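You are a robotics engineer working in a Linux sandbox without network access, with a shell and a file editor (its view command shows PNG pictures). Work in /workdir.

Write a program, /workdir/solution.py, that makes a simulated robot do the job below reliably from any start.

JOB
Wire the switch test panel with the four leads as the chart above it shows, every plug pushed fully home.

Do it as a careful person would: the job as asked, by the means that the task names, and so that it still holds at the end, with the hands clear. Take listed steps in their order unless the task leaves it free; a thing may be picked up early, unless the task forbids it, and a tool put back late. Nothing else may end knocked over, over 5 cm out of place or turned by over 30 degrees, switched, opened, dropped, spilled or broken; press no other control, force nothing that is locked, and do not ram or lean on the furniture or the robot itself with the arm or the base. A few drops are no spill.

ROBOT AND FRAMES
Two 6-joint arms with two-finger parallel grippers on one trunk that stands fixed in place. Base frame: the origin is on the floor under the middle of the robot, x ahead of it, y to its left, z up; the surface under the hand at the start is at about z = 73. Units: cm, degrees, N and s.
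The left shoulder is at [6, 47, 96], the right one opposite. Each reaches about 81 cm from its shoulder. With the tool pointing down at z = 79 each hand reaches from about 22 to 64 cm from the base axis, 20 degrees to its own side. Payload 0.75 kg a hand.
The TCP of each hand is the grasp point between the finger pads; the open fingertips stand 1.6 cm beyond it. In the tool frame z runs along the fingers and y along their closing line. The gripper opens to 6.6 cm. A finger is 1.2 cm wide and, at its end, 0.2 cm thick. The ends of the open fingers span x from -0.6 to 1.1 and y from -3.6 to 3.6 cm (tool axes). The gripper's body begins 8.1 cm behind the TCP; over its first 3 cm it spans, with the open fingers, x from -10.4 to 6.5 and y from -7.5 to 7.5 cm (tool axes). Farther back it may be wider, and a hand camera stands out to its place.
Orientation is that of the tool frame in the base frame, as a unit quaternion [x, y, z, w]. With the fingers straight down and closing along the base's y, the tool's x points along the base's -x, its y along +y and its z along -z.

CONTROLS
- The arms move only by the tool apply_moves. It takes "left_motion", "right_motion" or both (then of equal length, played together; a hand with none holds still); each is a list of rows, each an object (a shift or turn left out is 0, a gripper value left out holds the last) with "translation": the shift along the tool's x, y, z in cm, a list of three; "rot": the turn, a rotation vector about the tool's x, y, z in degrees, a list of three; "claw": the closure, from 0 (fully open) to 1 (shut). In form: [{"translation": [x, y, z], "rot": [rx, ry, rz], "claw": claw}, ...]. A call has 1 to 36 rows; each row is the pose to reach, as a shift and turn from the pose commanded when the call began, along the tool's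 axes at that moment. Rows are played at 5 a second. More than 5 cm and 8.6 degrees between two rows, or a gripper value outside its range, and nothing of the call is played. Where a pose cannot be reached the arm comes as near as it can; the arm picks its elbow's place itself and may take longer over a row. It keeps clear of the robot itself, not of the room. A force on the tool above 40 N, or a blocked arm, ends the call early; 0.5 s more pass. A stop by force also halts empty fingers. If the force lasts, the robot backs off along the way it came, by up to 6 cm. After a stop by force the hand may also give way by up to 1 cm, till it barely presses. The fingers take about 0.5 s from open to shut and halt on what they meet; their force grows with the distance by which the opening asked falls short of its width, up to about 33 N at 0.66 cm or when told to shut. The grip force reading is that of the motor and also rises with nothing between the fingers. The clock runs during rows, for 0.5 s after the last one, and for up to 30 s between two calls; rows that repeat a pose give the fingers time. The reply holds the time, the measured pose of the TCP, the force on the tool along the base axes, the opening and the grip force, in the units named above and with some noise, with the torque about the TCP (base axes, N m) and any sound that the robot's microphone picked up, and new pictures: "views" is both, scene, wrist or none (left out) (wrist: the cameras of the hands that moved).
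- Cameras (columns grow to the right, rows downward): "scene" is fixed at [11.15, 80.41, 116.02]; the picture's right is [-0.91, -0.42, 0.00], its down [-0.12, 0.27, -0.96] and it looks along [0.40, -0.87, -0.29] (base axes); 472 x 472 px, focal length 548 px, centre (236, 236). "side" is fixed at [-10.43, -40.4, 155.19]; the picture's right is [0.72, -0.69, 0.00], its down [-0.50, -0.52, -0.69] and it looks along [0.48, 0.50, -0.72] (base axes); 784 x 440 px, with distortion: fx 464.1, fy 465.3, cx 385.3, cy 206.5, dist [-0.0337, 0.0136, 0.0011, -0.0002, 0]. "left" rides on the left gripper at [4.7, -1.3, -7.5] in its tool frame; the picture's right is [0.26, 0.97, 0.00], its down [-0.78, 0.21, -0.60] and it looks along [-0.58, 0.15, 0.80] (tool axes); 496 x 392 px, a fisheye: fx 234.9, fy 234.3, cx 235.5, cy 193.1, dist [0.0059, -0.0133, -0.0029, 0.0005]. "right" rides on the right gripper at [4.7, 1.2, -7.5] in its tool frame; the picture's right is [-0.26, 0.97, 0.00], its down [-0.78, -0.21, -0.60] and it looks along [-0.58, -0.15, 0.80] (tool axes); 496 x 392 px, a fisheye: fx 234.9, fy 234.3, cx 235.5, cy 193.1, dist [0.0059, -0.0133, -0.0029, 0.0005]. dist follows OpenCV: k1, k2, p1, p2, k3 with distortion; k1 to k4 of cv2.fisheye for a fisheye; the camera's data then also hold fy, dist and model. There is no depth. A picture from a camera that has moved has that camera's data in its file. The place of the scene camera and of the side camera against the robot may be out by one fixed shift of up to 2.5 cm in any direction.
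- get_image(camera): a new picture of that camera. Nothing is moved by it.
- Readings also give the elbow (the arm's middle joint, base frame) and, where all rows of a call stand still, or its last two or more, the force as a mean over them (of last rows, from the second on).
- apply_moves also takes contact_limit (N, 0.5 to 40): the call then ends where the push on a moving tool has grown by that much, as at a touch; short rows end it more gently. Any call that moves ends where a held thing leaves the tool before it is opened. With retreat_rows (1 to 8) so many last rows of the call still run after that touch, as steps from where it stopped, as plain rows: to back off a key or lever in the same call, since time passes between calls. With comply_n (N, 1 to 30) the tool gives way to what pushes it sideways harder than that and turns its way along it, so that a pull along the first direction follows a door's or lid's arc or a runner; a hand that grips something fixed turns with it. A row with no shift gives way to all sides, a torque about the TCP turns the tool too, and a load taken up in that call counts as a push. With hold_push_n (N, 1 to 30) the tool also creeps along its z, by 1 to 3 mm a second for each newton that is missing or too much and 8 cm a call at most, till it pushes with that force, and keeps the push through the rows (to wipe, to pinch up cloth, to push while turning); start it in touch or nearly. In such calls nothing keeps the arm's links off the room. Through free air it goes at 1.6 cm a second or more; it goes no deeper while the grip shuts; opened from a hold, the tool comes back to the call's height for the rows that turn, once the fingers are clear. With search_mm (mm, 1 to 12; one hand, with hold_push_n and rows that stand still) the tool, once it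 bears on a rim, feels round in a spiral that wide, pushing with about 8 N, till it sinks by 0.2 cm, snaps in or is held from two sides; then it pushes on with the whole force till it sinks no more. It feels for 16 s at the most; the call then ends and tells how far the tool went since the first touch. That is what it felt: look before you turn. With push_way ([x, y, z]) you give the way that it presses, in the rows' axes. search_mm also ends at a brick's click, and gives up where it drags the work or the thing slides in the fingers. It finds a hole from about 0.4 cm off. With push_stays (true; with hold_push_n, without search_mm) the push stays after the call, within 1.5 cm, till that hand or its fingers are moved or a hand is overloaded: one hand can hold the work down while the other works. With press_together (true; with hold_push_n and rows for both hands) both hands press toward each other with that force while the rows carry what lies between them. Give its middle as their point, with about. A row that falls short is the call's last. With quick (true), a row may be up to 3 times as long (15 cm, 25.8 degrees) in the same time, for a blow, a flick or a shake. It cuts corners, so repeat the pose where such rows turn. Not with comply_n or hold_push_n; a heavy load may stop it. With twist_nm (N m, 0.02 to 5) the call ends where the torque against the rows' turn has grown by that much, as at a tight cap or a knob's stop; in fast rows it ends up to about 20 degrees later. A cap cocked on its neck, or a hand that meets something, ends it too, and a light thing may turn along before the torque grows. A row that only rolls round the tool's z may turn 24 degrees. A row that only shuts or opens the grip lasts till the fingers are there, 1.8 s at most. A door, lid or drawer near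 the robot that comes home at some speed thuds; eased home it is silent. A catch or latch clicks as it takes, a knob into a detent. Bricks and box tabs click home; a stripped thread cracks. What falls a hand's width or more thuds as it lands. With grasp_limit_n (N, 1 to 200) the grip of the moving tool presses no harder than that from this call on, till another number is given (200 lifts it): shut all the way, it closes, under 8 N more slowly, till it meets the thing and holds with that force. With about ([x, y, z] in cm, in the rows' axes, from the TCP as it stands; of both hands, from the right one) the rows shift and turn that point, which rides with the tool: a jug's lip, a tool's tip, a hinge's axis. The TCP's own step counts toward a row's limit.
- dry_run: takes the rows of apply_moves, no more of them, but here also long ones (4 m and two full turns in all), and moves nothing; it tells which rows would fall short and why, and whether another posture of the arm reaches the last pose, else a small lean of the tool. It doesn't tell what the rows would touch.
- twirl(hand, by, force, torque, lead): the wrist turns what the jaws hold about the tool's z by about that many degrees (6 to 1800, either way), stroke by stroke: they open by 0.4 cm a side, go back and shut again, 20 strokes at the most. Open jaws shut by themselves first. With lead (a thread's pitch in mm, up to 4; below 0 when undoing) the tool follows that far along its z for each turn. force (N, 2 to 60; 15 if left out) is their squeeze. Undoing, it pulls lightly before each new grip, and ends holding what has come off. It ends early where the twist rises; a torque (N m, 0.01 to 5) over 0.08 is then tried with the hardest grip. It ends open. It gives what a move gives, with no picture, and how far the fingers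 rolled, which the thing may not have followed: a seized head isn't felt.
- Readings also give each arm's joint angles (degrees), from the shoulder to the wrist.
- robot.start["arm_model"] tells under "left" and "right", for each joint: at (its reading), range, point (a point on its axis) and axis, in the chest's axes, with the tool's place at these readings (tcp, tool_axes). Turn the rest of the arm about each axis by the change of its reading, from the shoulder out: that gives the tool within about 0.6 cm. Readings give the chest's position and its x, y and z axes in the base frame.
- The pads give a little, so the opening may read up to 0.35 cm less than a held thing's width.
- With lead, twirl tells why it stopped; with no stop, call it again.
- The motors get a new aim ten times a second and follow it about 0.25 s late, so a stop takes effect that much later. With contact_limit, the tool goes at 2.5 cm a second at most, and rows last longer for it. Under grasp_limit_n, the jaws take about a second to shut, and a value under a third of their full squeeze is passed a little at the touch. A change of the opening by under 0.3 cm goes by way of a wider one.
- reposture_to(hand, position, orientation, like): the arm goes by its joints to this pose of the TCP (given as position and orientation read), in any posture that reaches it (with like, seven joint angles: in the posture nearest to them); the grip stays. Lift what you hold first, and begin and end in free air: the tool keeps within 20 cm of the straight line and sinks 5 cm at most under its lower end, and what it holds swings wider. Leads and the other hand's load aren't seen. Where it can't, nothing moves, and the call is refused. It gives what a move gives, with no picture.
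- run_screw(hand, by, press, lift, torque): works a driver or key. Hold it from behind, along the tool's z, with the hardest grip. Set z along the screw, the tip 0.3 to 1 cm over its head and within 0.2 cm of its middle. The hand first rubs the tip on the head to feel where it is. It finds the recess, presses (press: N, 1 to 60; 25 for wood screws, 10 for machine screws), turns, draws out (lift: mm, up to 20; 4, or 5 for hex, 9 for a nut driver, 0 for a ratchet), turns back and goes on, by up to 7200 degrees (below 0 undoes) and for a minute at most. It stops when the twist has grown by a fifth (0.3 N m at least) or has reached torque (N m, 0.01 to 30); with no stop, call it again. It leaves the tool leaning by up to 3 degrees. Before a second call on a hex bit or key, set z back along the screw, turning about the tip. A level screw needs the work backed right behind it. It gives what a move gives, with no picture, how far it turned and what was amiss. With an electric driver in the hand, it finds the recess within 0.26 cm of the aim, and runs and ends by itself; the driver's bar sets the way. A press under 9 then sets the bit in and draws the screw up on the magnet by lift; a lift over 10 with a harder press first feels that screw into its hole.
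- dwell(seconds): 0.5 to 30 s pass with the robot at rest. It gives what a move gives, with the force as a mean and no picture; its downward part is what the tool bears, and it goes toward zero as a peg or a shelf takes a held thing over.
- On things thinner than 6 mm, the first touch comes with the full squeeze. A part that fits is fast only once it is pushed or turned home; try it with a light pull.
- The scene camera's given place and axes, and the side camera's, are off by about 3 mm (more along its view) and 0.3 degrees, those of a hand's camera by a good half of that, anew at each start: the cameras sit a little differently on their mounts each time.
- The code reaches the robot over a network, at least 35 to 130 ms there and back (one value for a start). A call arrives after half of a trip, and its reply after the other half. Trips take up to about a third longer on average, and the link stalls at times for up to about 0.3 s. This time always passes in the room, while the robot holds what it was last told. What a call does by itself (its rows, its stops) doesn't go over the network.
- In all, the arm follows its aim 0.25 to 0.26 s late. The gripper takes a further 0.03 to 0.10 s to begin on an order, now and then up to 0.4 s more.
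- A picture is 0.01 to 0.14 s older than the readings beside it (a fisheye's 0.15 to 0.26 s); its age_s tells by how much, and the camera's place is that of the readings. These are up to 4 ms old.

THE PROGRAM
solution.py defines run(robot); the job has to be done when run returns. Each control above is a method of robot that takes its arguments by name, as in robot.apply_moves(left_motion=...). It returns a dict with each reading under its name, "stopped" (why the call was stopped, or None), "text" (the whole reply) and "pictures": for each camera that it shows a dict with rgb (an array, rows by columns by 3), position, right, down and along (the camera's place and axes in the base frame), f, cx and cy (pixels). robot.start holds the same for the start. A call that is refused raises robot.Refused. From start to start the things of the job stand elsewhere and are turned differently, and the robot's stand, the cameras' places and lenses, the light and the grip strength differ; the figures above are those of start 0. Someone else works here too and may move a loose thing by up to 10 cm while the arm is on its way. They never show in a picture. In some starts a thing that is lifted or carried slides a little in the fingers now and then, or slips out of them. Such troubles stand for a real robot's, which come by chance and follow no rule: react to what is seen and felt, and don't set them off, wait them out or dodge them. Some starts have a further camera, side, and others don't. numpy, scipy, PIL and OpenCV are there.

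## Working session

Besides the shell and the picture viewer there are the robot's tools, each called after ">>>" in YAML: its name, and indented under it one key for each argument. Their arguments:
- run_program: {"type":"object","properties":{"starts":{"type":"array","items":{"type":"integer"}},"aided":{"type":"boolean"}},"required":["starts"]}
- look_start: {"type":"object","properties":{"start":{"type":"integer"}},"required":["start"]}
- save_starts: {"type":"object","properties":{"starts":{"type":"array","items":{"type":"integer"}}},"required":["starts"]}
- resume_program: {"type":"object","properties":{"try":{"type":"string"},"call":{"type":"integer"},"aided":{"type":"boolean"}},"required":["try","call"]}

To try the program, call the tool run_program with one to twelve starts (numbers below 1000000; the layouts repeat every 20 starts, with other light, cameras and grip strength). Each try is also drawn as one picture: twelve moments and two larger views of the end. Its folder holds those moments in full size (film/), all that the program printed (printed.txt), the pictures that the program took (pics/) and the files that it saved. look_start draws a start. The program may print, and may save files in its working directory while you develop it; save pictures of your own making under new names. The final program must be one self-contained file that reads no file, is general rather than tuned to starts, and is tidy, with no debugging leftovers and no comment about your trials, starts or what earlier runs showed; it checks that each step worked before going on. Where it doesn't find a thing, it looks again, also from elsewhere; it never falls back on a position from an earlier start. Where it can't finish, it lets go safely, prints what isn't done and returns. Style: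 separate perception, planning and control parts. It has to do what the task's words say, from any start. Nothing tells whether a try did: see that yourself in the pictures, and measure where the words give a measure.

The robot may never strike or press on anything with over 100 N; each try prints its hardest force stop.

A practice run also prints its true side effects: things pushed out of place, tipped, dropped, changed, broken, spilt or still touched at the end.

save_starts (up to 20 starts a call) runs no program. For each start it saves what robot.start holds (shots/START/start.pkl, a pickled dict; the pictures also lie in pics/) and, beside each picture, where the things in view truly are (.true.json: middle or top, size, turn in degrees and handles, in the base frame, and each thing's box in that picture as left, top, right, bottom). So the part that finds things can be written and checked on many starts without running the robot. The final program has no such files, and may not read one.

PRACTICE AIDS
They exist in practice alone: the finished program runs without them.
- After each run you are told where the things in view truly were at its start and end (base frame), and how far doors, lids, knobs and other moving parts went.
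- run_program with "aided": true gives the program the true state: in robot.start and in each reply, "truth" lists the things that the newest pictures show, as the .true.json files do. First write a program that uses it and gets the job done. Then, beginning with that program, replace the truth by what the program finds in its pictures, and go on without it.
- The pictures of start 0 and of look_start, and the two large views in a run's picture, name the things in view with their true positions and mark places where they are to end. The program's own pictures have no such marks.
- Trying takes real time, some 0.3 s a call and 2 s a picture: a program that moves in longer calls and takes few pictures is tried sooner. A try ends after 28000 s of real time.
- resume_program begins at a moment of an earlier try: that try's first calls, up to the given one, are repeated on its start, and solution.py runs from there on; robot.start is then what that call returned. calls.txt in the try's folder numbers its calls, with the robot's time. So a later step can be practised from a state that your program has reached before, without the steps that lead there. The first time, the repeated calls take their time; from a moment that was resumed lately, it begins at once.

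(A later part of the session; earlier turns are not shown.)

View /workdir/tmp/z1.png

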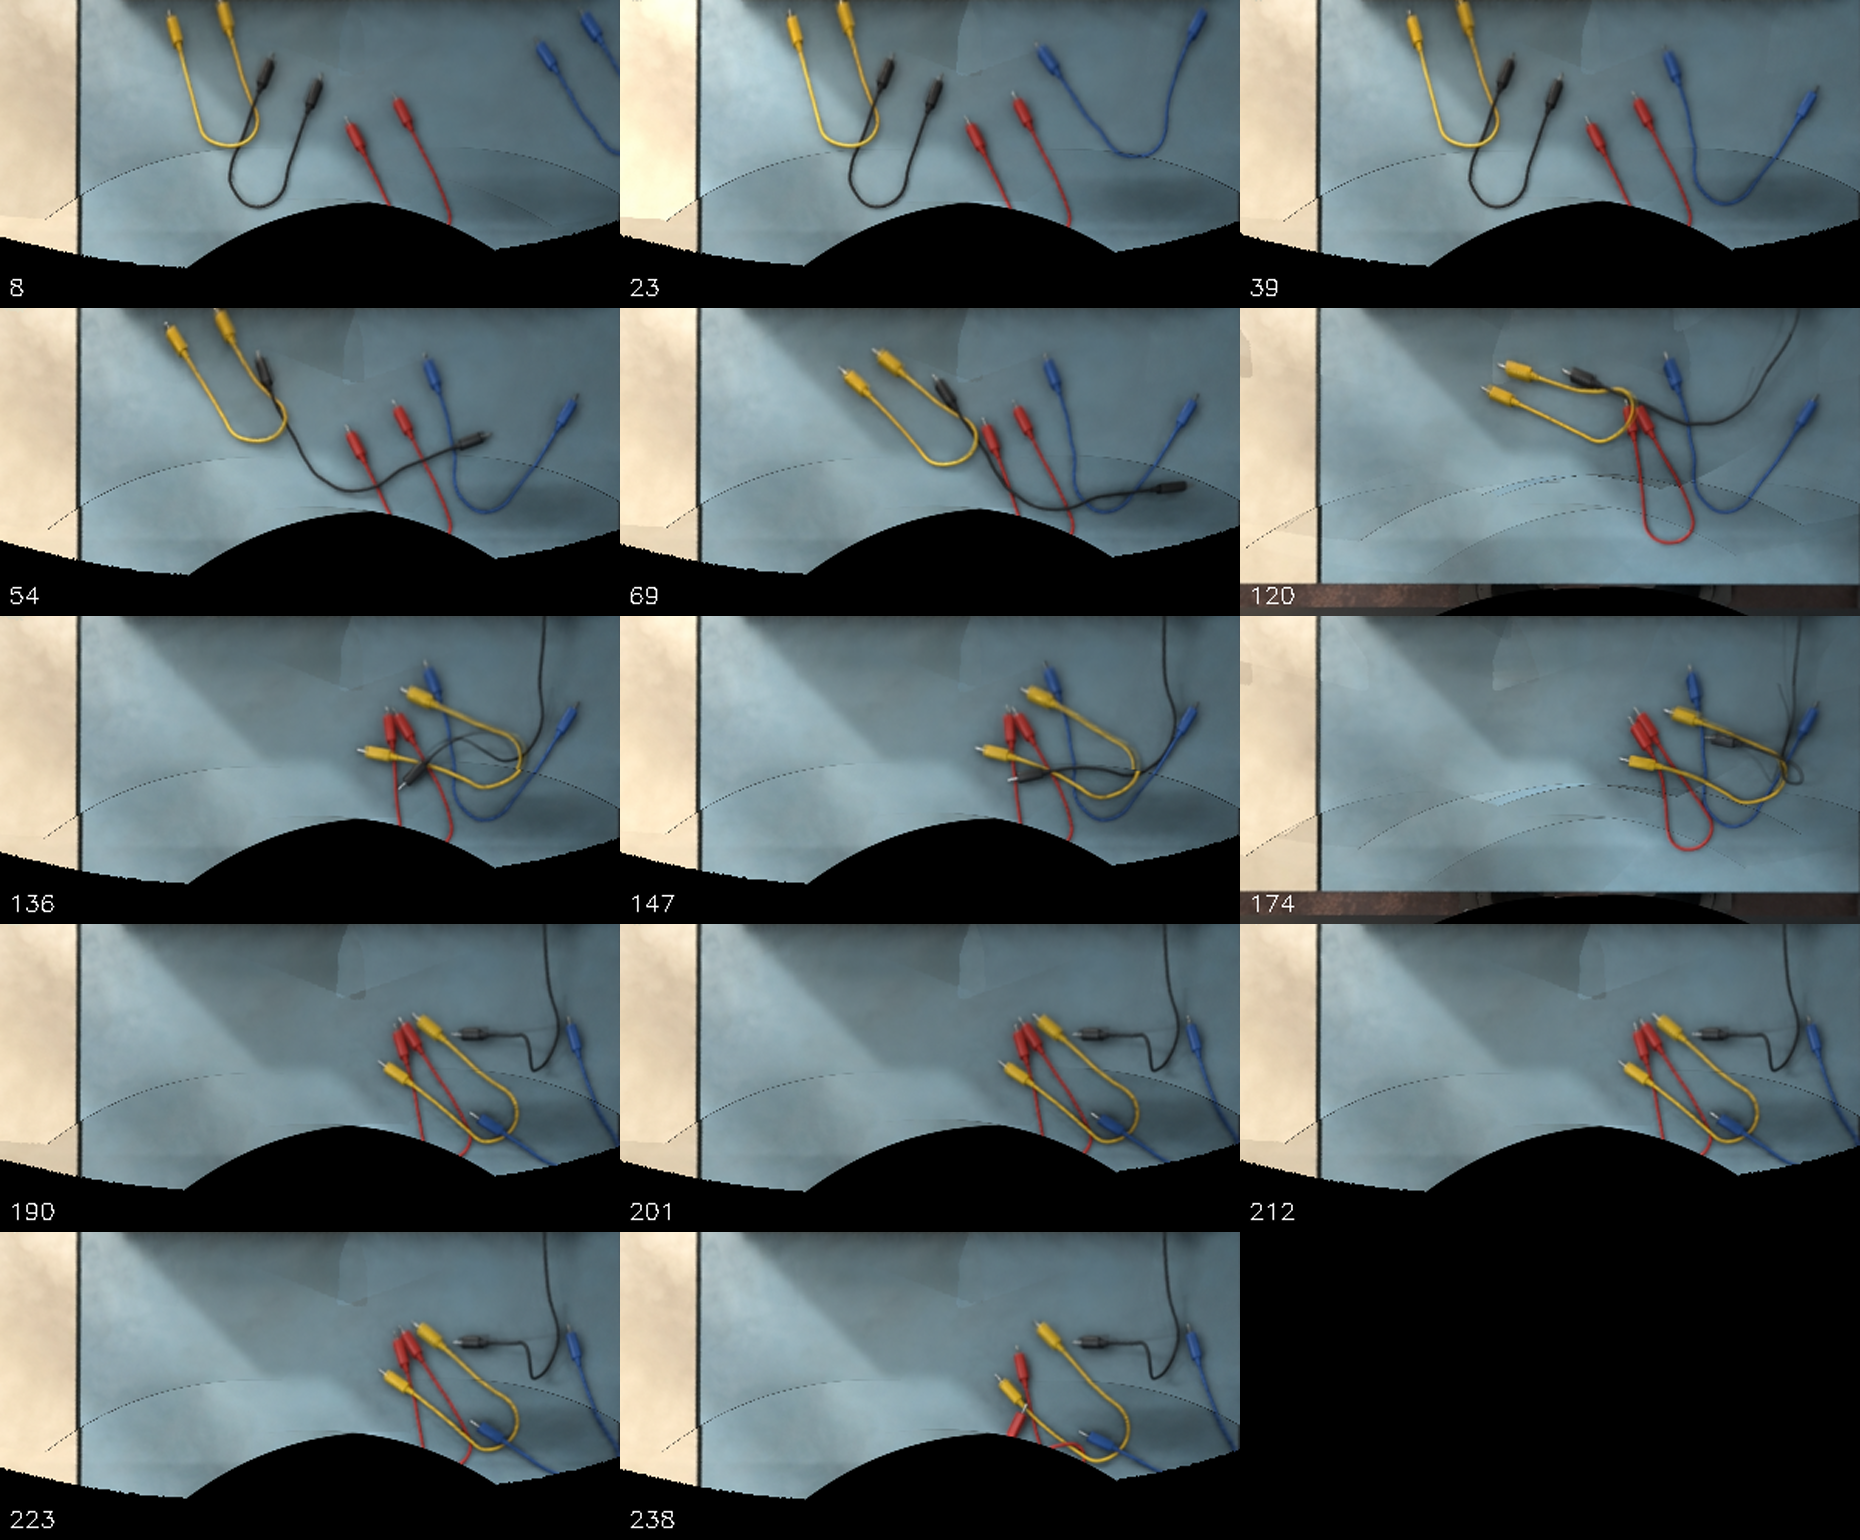

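View /workdir/tmp/z2.png

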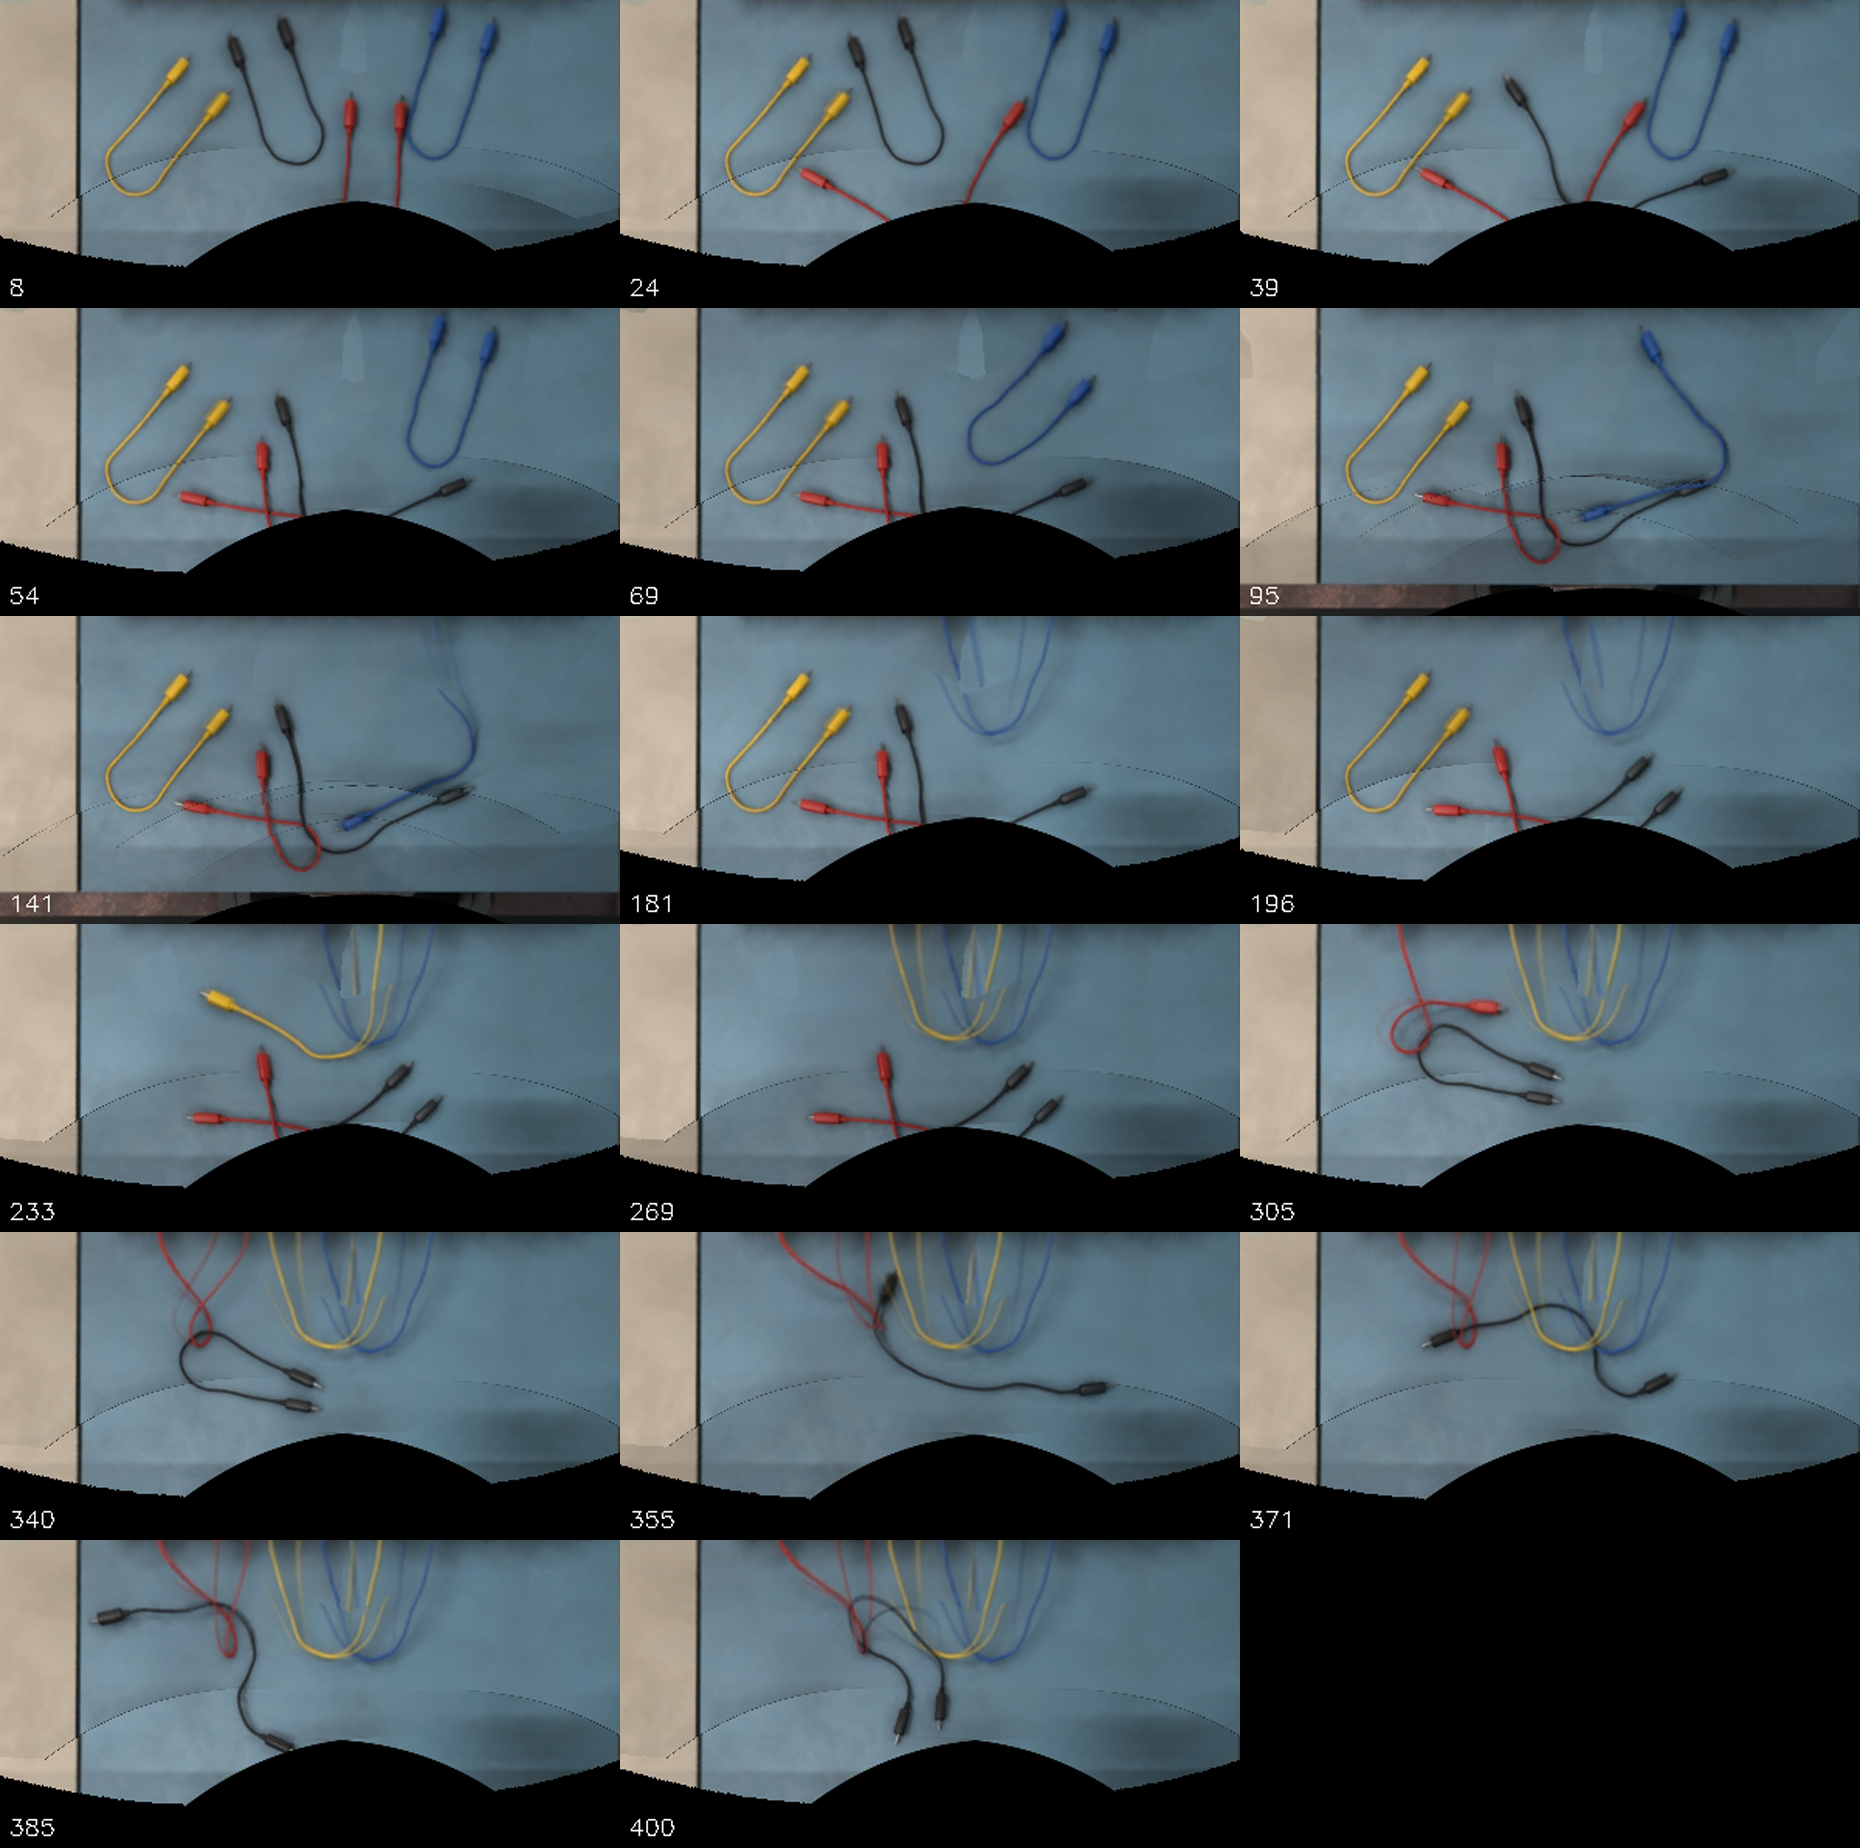

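```bash
cd /workdir && wc -l src/*.py && cat build.sh && cat src/32_moves.py
```

```text
   151 src/10_geometry.py
    66 src/11_model.py
   277 src/20_panel.py
   198 src/21_plugs.py
   167 src/22_survey.py
    53 src/23_calibration.py
   105 src/30_kinematics.py
   150 src/31_room.py
   454 src/32_moves.py
   155 src/40_arm.py
   133 src/41_hand.py
   223 src/42_handling.py
   202 src/50_job.py
  2334 total
#!/bin/bash
# usage: build.sh [extra main file]
cd /workdir
cat src/[0-9]*.py > tmp/lib.py
if [ -n "$1" ]; then cat tmp/lib.py "$@" > solution.py; else cp tmp/lib.py solution.py; fi
python3 -m py_compile solution.py
# ======================================================================================
# Planning: what a springy lead does when one of its plugs is moved
# ======================================================================================

LEAD_SPAN = 27.0
BENCH_SIDES = (-35.0, 46.0)
SPLINE = np.array([((1 - t) ** 3, 3 * t * (1 - t) ** 2, 3 * t ** 2 * (1 - t), t ** 3) for t in np.linspace(0.0, 1.0, 16)])


def easy_splay(span):
    """How far each plug of a relaxed lead points away from the line between the two."""
    return np.interp(span, [0.0, 6.7, 13.7, 20.0, 25.0, 28.0, 33.0], [130.0, 113.0, 90.0, 68.0, 47.0, 33.0, 0.0])


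@dataclass
class Lay:
    """A lead as the middles and yaws of its two plugs.  Each of these may be an array, for many lays at once."""
    middle: np.ndarray
    yaw: np.ndarray
    mate_middle: np.ndarray
    mate_yaw: np.ndarray

    @staticmethod
    def between(plug, mate):
        return Lay(plug.out([PLUG_MIDDLE]), yaw_of([plug.R[:, 0]]), mate.out([PLUG_MIDDLE]), yaw_of([mate.R[:, 0]]))

    def reversed(self):
        return Lay(self.mate_middle, self.mate_yaw, self.middle, self.yaw)

    def chord(self):
        return (self.middle - self.mate_middle) * [1.0, 1.0, 0.0] + 1e-9

    def span(self):
        return np.linalg.norm(self.chord(), axis=-1)

    def splays(self):
        """How far the plug and its mate point away from the line through both."""
        bearing = yaw_of(self.chord())
        return wrap(self.yaw - bearing), wrap(self.mate_yaw - bearing - 180.0)

    def strain(self):
        """By how many degrees the plug is turned from where the cable would have it."""
        return np.abs(np.abs(self.splays()[0]) - easy_splay(self.span()))

    def moved(self, middle, yaw, anchored):
        """The lay once the plug is at another place.  A loose mate turns after it, and is dragged if need be."""
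        (middle, mate_middle), (yaw, mate_yaw) = np.broadcast_arrays(middle, self.mate_middle), np.broadcast_arrays(yaw, self.mate_yaw)
        lay = Lay(middle, yaw, mate_middle, mate_yaw)
        if not anchored:
            facing = yaw_of(lay.chord()) + np.where(lay.splays()[0] < 0.0, -1.0, 1.0) * (180.0 - easy_splay(lay.span()))
            lay.mate_yaw = wrap(facing + np.clip(wrap(lay.mate_yaw - facing), -20.0, 20.0))
            lay.mate_middle = lay.mate_middle + unit(lay.chord()) * np.maximum(lay.span() - LEAD_SPAN, 0.0)[:, None]
        return lay

    def twists(self, after):
        """Whether the cable gets a twist on the way to the lay `after`, as when the plugs change sides."""
        turned = wrap(after.yaw - self.yaw) - wrap(after.mate_yaw - self.mate_yaw)
        return np.abs(np.subtract(*after.splays()) - np.subtract(*self.splays()) - turned) > 180.0

    def cable(self):
        """Points on the mat along the lead: a spline that leaves each plug by its tail."""
        reach = np.interp(self.span(), [0.0, LEAD_SPAN], [26.0, 16.0])[:, None]
        corners = [self.middle, self.middle - reach * heading(self.yaw), self.mate_middle - reach * heading(self.mate_yaw), self.mate_middle]
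        return (SPLINE @ np.stack(corners, axis=-2))[..., :2]


def gaps_to(points, others):
    """The distance on the mat from each of the points to the nearest of the others."""
    return cKDTree(others[:, :2]).query(points[..., :2])[0]


class Scene:
    """What is known of the leads: their sockets, which of these are filled, and where the loose plugs lie.

    A socket is `served` once a plug was brought to it, `doubtful` if that didn't snap in, and `jostled` if leads
    were moved since it was pushed.  `proud` gives the gaps of the plugs that need another push at once.
    """

    def __init__(self):
        self.wiring, self.views = {}, []
        self.loose = {colour: [] for colour in COLOURS}
        self.served, self.filled, self.doubtful, self.jostled = set(), set(), set(), set()
        self.proud = {}

    def free_sockets(self, colour):
        return [socket for socket in self.wiring[colour] if socket not in self.filled]

    def anchor(self, colour):
        """Where the lead leaves the panel, if one end of it is plugged in."""
        return next((SOCKETS[socket] + CABLE_ROOT for socket in self.wiring[colour] if socket in self.filled), None)

    def ends(self, colour, without=None):
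        """The poses of a lead's plugs, as far as they are known."""
        return ([Pose(SOCKETS[socket]) for socket in self.wiring[colour] if socket in self.filled]
                + [plug.pose for plug in self.loose[colour] if plug is not without])

    def cables(self, colours):
        """Points on the mat along the leads of these colours."""
        points = [np.zeros((0, 2))]
        for ends in map(self.ends, colours):
            points += [Lay.between(*ends).cable()[0]] if len(ends) == 2 else [end.out([PLUG_MIDDLE])[:, :2] for end in ends]
        return np.vstack(points)

    def balls(self, without=None):
        """The plugs as obstacles; those in sockets with the stiff first stretch of their cables."""
        stub = np.vstack([PLUG_BALLS[1:], [(-5.0, 0.0, 0.0, 0.3), (-6.0, 0.0, -0.2, 0.2)]])
        balls = [placed_balls(Pose(SOCKETS[socket]), stub) for socket in self.filled]
        balls += [placed_balls(plug.pose, PLUG_BALLS) for plugs in self.loose.values() for plug in plugs if plug is not without]
        return np.vstack([np.zeros((0, 4))] + balls)

    def in_loop(self, colour, points, margin=2.2):
        """Whether the lead of that colour, plugged in at both ends, hangs over or round points of the mat."""
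        sides = SOCKET_Y[self.wiring[colour]]
        radius = np.ptp(sides) / 2.0
        bend = radius * np.pi / 2.0 - 20.3
        margin = margin + 2.5 * ramp(points[..., 0], -10.0, -7.0)
        return np.hypot(np.minimum(points[..., 0] - bend, 0.0), points[..., 1] - sides.mean()) < radius + margin


# ======================================================================================
# Planning: which plug goes where, and how it is held
# ======================================================================================

# Grips as (yaw of the hand against the plug, tilt, cost).  A plug is pushed home only from behind.
PUSHING_GRIPS = [(0.0, 40.0, 0.0), (0.0, 33.0, 0.3), (0.0, 46.0, 1.0)]
CARRYING_GRIPS = PUSHING_GRIPS + [(0.0, 18.0, 0.6), (0.0, 0.0, 0.8), (180.0, 0.0, 1.5), (180.0, 20.0, 1.5), (180.0, 40.0, 1.5)]
CABLE_GRIPS = [(0.0, 30.0, 3.0), (0.0, 5.0, 3.0), (180.0, 20.0, 3.5)]
OPENINGS = (3.2, 2.5, 1.9)
HOLDING, RELEASING = 1.3, 2.6
TWIST_COST = 5.0
ROLLS = (0.0, 15.0, -15.0, 28.0, -28.0, 40.0, -40.0)
SPOTS = np.array([(x, y, PLUG_HALF, yaw) for yaw in np.arange(-140.0, 141.0, 20.0)
                  for x in np.arange(-26.5, -8.0, 1.5) for y in np.arange(-30.0, 41.0, 2.0)])
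SPOT_MIDDLES, SPOT_YAWS = SPOTS[:, :3], SPOTS[:, 3]
FOOTPRINT = np.array([(x, y, 0.0) for x in np.arange(-2.4, 3.1, 0.9) for y in np.arange(-2.0, 2.1, 0.4)])
FINGER_SWEEP = np.array(list(itertools.product(np.arange(-0.4, 1.3, 0.4), np.linspace(-0.5, 0.5, 11), np.arange(-4.0, 1.5, 0.35))))


def grip_pose(yaw, tilt):
    """The tool in a lying plug's frame: the fingertips just off the mat, the pads on the body's middle."""
    c, s = np.cos(np.radians(tilt)), np.sin(np.radians(tilt))
    height = 0.2 + 1.6 * c + 0.85 * s
    ahead = (height - 0.275 * s - 0.8) * s / c - 0.275 * c
    return Pose([-1.68, 0.0, height - PLUG_HALF] - ahead * heading(yaw), tool_axes(yaw, tilt))


def at_socket(socket, roll, depth, rise=0.0, aside=0.0):
    """A plug on a socket's axis with its front at `depth`, or off the axis toward its own top or left."""
    return Pose(SOCKETS[socket], turn("x", roll)) @ Pose([depth, aside, rise])


def entry_poses(socket, roll):
    """The plug as it comes up to a socket, as it sits in it, and where the open hand leaves to."""
    return at_socket(socket, roll, -4.5, 2.0), at_socket(socket, roll, 0.0), at_socket(socket, roll, -3.5, 5.5)


def strain_of(model, q):
    """The cost of a posture near the end of a joint's range."""
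    return 15.0 / max(model.slack(q), 1.0)


def socket_entries(router, hold, socket):
    """The ways in which an arm can push a plug home, the best first: (cost, roll, posture before the socket)."""
    found = []
    for roll in ROLLS:
        before, home, after = (pose @ hold.inverse() for pose in entry_poses(socket, roll))
        for q in router.postures(home):
            room, height = router.clearance([q])
            if room[0] > 0.1 and height[0] > 2.0:
                ways = [router.close_way(q, pose, margin=0.1) for pose in (before, after)]
                if all(way is not None and np.abs(way[-1] - q).max() < 45.0 for way in ways):
                    awkward = ramp(abs(q[4]), 22.0, 8.0) + 2.0 * ramp(room[0], 0.4, 0.1)
                    found.append((abs(roll) / 25.0 + strain_of(router.model, q) + awkward, roll, ways[0][-1]))
    return sorted(found, key=lambda entry: entry[0])


def at_spots(points):
    """Points given about a plug's middle, for a plug at each of the spots."""
    return SPOT_MIDDLES[:, None] + np.einsum("nij,kj->nki", turn("z", SPOT_YAWS), points)


def apart(plug):
    """How far each spot is from a plug's pose, ten degrees counting as a cm."""
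    return np.linalg.norm(SPOT_MIDDLES - plug.out(PLUG_MIDDLE), axis=1) + np.abs(wrap(SPOT_YAWS - yaw_of(plug.R[:, 0]))) / 10.0


def hemmed_in(middles, yaws):
    """How far plugs lie too near the panel for a hand, which is the wider the more they are turned (0 to 1)."""
    return ramp(middles[..., 0] + 9.0 * np.abs(np.sin(np.radians(yaws))), -5.0, -1.0)


@dataclass
class Grip:
    """How a hand takes a plug.  It is `fouled` if another lead would come between the fingers with it."""
    side: str
    tool: Pose
    by_cable: bool
    rise: np.ndarray
    opening: float
    hover: np.ndarray
    fouled: bool
    cost: float

    def on(self, plug):
        return (flat if self.by_cable else resting)(plug.pose) @ self.tool


@dataclass
class Move:
    """A plug is taken with a grip and goes either into a socket or to a spot on the mat."""
    colour: str
    plug: Sighting
    grip: Grip
    cost: float
    socket: int = None
    spot: Pose = None
    worked: bool = False


class Reach:
    """What the arms can do with a plug in a scene.  `models` are their kinematics."""

    def __init__(self, models, scene):
        self.models, self.scene = models, scene
        self.plan = plan_maps(scene.views)
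        self.usual_entries = {}

    def router(self, side, plug, opening, hold=None, anchor=None):
        return Router(self.models[side], self.scene.balls(plug), opening, hold, anchor)

    def fouled(self, colour, tool, opening):
        points = tool.out(FINGER_SWEEP * [1.0, opening + 0.2, 1.0])
        others = [other for other in COLOURS if other != colour]
        return (strand(self.scene.views, others, points[points[:, 2] > 0.3]) > 0.45).sum() > 2

    def grips_at(self, colour, plug, tool, cost, by_cable=False):
        """The ways in which the arms can come down on a plug with the tool at a pose in its frame."""
        pose = (flat if by_cable else resting)(plug.pose) @ tool
        rises = [8.0 * UP + back * pose.R[:, 2] * [1.0, 1.0, 0.0] for back in (-4.5, 0.0)] + [np.array([-4.0, 0.0, 5.0])]
        found = []
        for side in SIDES:
            routers = [self.router(side, plug, opening) for opening in OPENINGS]
            for q in routers[0].postures(pose):
                options = []
                for (narrow, router), rise in itertools.product(enumerate(routers), rises):
                    if all(option.fouled and option.opening > OPENINGS[narrow] for option in options) and router.clearance([q])[0][0] > 0.25:
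                        way = router.close_way(q, pose.shifted(rise))
                        if way is not None and router.model.slack(way[-1]) > JOINT_MARGIN:
                            fouled = self.fouled(colour, pose, OPENINGS[narrow])
                            total = cost + 0.6 * narrow + 4.0 * fouled + strain_of(router.model, q)
                            options.append(Grip(side, tool, by_cable, rise, OPENINGS[narrow], way[-1], fouled, total))
                found += sorted(options, key=lambda grip: grip.cost)[:1]
        return found

    def grips(self, colour, plug, kinds):
        return [grip for yaw, tilt, cost in kinds for grip in self.grips_at(colour, plug, grip_pose(yaw, tilt), cost)]

    def cable_grips(self, colour, plug):
        """Grips on the cable, as near the plug as there is room."""
        found = []
        for distance, pose in list(enumerate(trace_cable(self.plan[colour], plug.pose)))[::2]:
            stretch = flat(plug.pose).inverse() @ pose @ Pose([1.68, 0.0, -0.1])
            if sum(not grip.fouled for grip in found) < 4:
                found += [grip for yaw, tilt, cost in CABLE_GRIPS
                          for grip in self.grips_at(colour, plug, stretch @ grip_pose(yaw, tilt), cost + 0.2 * distance, True)]
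        return found

    def entries_with(self, side, tool, socket):
        """The best few entries for a plug that is held as planned."""
        key = (side, socket, round(tool.R[2, 2], 3))
        if key not in self.usual_entries:
            self.usual_entries[key] = socket_entries(self.router(side, None, RELEASING), tool.inverse(), socket)[:4]
        return self.usual_entries[key]

    def effort(self, plug, middle, yaw, sockets):
        """The cost for one arm to take a plug from a place, turned a little either way, into one of the sockets."""
        least = 4.0
        for side, (_, tilt, cost) in itertools.product(SIDES, PUSHING_GRIPS):
            tool = grip_pose(0.0, tilt)
            cost += min((entry[0] for socket in sockets for entry in self.entries_with(side, tool, socket)), default=np.inf)
            if cost < least:
                router = self.router(side, plug, OPENINGS[0])
                if all(router.can_stand(lying_plug(middle, yaw + swing) @ tool) for swing in (0.0, -15.0, 15.0)):
                    least = cost
        return least

    def can_carry(self, colour, plug, grip, goals):
        """Whether the held plug can go from above its place to one of the postures `goals`."""
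        router = self.router(grip.side, plug, HOLDING, grip.tool.inverse(), self.scene.anchor(colour))
        return router.far_way(grip.hover, goals) is not None


class Planner(Reach):
    """Chooses the next move; `history` holds the moves made so far."""

    def __init__(self, models, scene, history):
        super().__init__(models, scene)
        self.history = history
        self.lately = list(itertools.takewhile(lambda move: move.socket is None or not move.worked, reversed(history)))
        self.finished = [colour for colour in COLOURS if not scene.free_sockets(colour)]

    def repeats(self, plug, grip):
        """The cost of trying again what has gone wrong before, or has left the plug where it was."""
        near = [move.grip for move in self.history[-8:] if np.linalg.norm(move.plug.middle - plug.middle) < 2.0]
        return sum(2.0 if other.side == grip.side and np.allclose(other.tool.R, grip.tool.R, atol=0.05)
                   else 1.0 * (other.by_cable == grip.by_cable) for other in near)

    def lead_costs(self, colour, before, after, loops, ease, care):
        """The cost of what moving a plug does to its lead and to the others.

        The mate is to stay out of the `loops` of those leads.  A strain up to `ease` is free, and `care` weighs
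        what of the cable comes to lie on other loose ones.
        """
        scene, others = self.scene, [lead for lead in COLOURS if lead != colour]
        costs = np.maximum(after.strain() - ease, 0.0) / ease + TWIST_COST * before.twists(after)
        if scene.anchor(colour) is None:
            pull = after.mate_middle - before.mate_middle
            drag = np.linalg.norm(pull, axis=1)
            track = before.mate_middle + np.linspace(0.25, 1.0, 4)[:, None, None] * pull
            costs += 0.15 * drag + 2.5 * ramp(drag, 0.5, 4.0) * ramp(gaps_to(track, scene.cables(others)), 4.0, 2.0).max(axis=0)
            costs += 3.0 * ramp(np.abs(after.mate_yaw), 70.0, 160.0) + 2.0 * hemmed_in(after.mate_middle, after.mate_yaw)
            for lead in loops:
                caught = scene.in_loop(lead, track).any(axis=0)
                costs += caught * (1.5 + 4.0 * (lead in self.finished) * ramp(drag, 0.0, 2.0))
        else:
            costs[after.span() > LEAD_SPAN] = np.inf
        cable = after.cable()
        unfinished = scene.cables([lead for lead in others if lead not in self.finished])
        costs += care * np.minimum(ramp(gaps_to(cable, unfinished), 3.0, 1.5).sum(axis=1), 6.0)
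        beyond = np.maximum(cable[..., 1] - BENCH_SIDES[1], BENCH_SIDES[0] - cable[..., 1])
        behind = DECK[0, 1, 0] - self.models["left"].base.into(np.insert(cable, 2, 0.0, axis=-1))[..., 0]
        return costs + 0.3 * np.maximum(np.maximum(beyond, behind), 0.0).max(axis=1)

    def first_end(self, colour, lay, socket):
        """The lay of a loose lead once its plug is in that socket, and the cost of this for the lead."""
        after = lay.moved(SOCKETS[[socket]] + PLUG_MIDDLE, 0.0, False)
        last = after.reversed().moved(SOCKETS[[sum(self.scene.wiring[colour]) - socket]] + PLUG_MIDDLE, 0.0, True)
        cost = self.lead_costs(colour, lay, after, self.finished, 45.0, 0.1) + 2.0 * ramp(after.span(), 10.0, 5.0)
        return after, cost + TWIST_COST * after.reversed().twists(last)

    def first_end_cost(self, colour, plug, socket):
        """What it costs the other end of a loose lead if this plug goes into that socket."""
        mate = next((other for other in self.scene.loose[colour] if other is not plug), None)
        if mate is None:
            return 0.0
        after, cost = self.first_end(colour, Lay.between(plug.pose, mate.pose), socket)
        return cost[0] + 0.5 * self.effort(mate, after.mate_middle[0], after.mate_yaw[0], [sum(self.scene.wiring[colour]) - socket])

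    def spot_costs_for_lead(self, colour, plug, loops, parked):
        """For each spot, the cost for the lead of laying this plug there, and some of that of the moves to come."""
        ends, anchored = self.scene.ends(colour, without=plug), self.scene.anchor(colour) is not None
        if not ends:
            return 0.0
        before = Lay.between(plug.pose, ends[0])
        after = before.moved(SPOT_MIDDLES, SPOT_YAWS, anchored)
        goal = SOCKET_Y[self.scene.free_sockets(colour)].mean()
        costs = self.lead_costs(colour, before, after, loops, 18.0, 1.0 if parked else 0.25)
        costs += (0.03 if parked else 0.12) * np.maximum(np.abs([after.middle[:, 1], after.mate_middle[:, 1]] - goal) - 6.0, 0.0).sum(axis=0)
        if not anchored and not parked:
            costs += 0.5 * np.min([self.first_end(colour, lay, socket)[1] for lay in (after, after.reversed())
                                   for socket in self.scene.wiring[colour]], axis=0)
        return costs

    def plugging(self, colour):
        """The best move that takes a plug of the lead straight into a socket."""
        options = []
        for plug in self.scene.loose[colour]:
            grips = self.grips(colour, plug, PUSHING_GRIPS)
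            for socket in self.scene.free_sockets(colour) if grips else []:
                lead = self.first_end_cost(colour, plug, socket)
                for grip in grips:
                    for entry, _, q in self.entries_with(grip.side, grip.tool, socket):
                        cost = lead + grip.cost + self.repeats(plug, grip) + entry + np.abs(q - grip.hover)[3:].sum() / 200.0
                        options.append((Move(colour, plug, grip, cost, socket), q))
        options.sort(key=lambda option: option[0].cost)
        return next((move for move, q in options[:20] if self.can_carry(colour, move.plug, move.grip, [q])), None)

    def spot_costs(self, colour, plug, out_of=None):
        """For each spot, how little it suits the plug, which is to make room for the loop of lead `out_of`."""
        scene = self.scene
        loops = self.finished + [out_of] * (out_of is not None)
        clutter = np.max([self.plan[lead] for lead in COLOURS if lead != colour], axis=0)
        costs = 8.0 * on_plan(clutter, at_spots(FOOTPRINT)).mean(axis=1) + 2.0 * hemmed_in(SPOT_MIDDLES, SPOT_YAWS)
        costs += self.spot_costs_for_lead(colour, plug, loops, out_of is not None) + 0.006 * np.abs(SPOT_YAWS)
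        costs += 0.02 * np.linalg.norm(SPOT_MIDDLES - plug.middle, axis=1)
        for lead in COLOURS:
            cost = np.inf if lead == out_of else 3.0 if lead in loops else 0.5 * (out_of is not None and lead != colour)
            costs[scene.in_loop(lead, SPOT_MIDDLES, 3.0)] += cost
        for tried in (move.spot for move in self.lately if move.colour == colour and move.spot is not None):
            costs += 2.0 * ramp(apart(tried), 10.0, 4.0)
        gaps = gaps_to(at_spots(PLUG_AXIS[::2] - PLUG_MIDDLE), scene.balls(plug)).min(axis=1)
        return np.where((gaps > 3.0) & (apart(plug.pose) > 4.0), costs + 1.5 * ramp(gaps, 5.5, 3.0), np.inf)

    def shifting(self, colour, plug, out_of=None):
        """The best move that lays a plug where it can be taken to a socket, and clear of lead `out_of`'s loop."""
        grips = self.grips(colour, plug, CARRYING_GRIPS)
        if min((grip.cost + self.repeats(plug, grip) for grip in grips), default=np.inf) > 4.0:
            grips += self.cable_grips(colour, plug)
        grips = sorted(((grip.cost + self.repeats(plug, grip), grip) for grip in grips), key=lambda option: option[0])
        costs = self.spot_costs(colour, plug, out_of)
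        # With a loose or fouled grip the plug is only drawn a little way.
        drawn = 0.3 * np.maximum(np.linalg.norm(SPOT_MIDDLES - plug.middle, axis=1) - 9.0, 0.0) + np.abs(wrap(SPOT_YAWS - plug.yaw)) / 60.0
        routers = {side: self.router(side, plug, RELEASING) for side in SIDES}
        best, tries = Move(colour, plug, None, np.inf), 0
        for index in np.argsort(costs)[:1200] if grips else []:
            if costs[index] + grips[0][0] >= best.cost or tries > 60:
                break
            spot, effort = lying_plug(SPOT_MIDDLES[index], SPOT_YAWS[index]), None
            for cost, grip in grips:
                cost += costs[index] + drawn[index] * (grip.by_cable or grip.fouled)
                router, tool = routers[grip.side], spot @ grip.tool
                postures = router.can_stand(tool) if cost + (effort or 0.0) < best.cost else []
                if postures and effort is None:
                    effort = self.effort(plug, SPOT_MIDDLES[index], SPOT_YAWS[index], self.scene.free_sockets(colour))
                if postures and cost + effort < best.cost:
                    goals = [way[-1] for q in postures if (way := router.close_way(q, tool.shifted(5.0 * UP)))]
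                    tries += 1
                    if goals and self.can_carry(colour, plug, grip, goals):
                        best = Move(colour, plug, grip, cost + effort, spot=spot)
        return best if best.grip is not None else None

    def blocks(self, colour, other, plug):
        """Whether a plug of the lead `other` lies under this lead's loop, or near it where only its cable can be taken."""
        if self.scene.in_loop(colour, plug.middle):
            return True
        near = self.scene.in_loop(colour, plug.middle, 8.0) and hemmed_in(plug.middle, plug.yaw) > 0.5
        return near and not self.grips(other, plug, CARRYING_GRIPS)

    def in_the_way(self, colour):
        """The other leads' plugs that block this lead, the easiest to clear first: (cost, colour, plug)."""
        found = [(1.0 + min(self.spot_costs(other, plug, colour).min(), 10.0), other, plug) for other in COLOURS if other != colour
                 for plug in self.scene.loose[other] if self.blocks(colour, other, plug)]
        return sorted(found, key=lambda item: item[0])

    def next_move(self):
        """A lead that is begun is finished first.  Before a lead is plugged in, its loop's place is cleared."""
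        scene = self.scene
        leads = [colour for colour in COLOURS if scene.loose[colour]]
        tries = {colour: sum(move.colour == colour for move in self.lately) for colour in leads}
        blockers = {colour: self.in_the_way(colour) if len(self.lately) < 7 else [] for colour in leads}
        leads.sort(key=lambda colour: (tries[colour] // 6, len(scene.free_sockets(colour)), sum(item[0] for item in blockers[colour])))
        for colour in leads:
            for _, other, plug in blockers[colour]:
                if tries[other] < 4 and (move := self.shifting(other, plug, out_of=colour)):
                    return move
            plugging = self.plugging(colour)
            if plugging is not None and plugging.cost < 5.5 + 1.0 * tries[colour]:
                return plugging
            shifts = filter(None, [self.shifting(colour, plug) for plug in scene.loose[colour]])
            if move := min(shifts, key=lambda shift: shift.cost, default=plugging):
                return move
        return None
```

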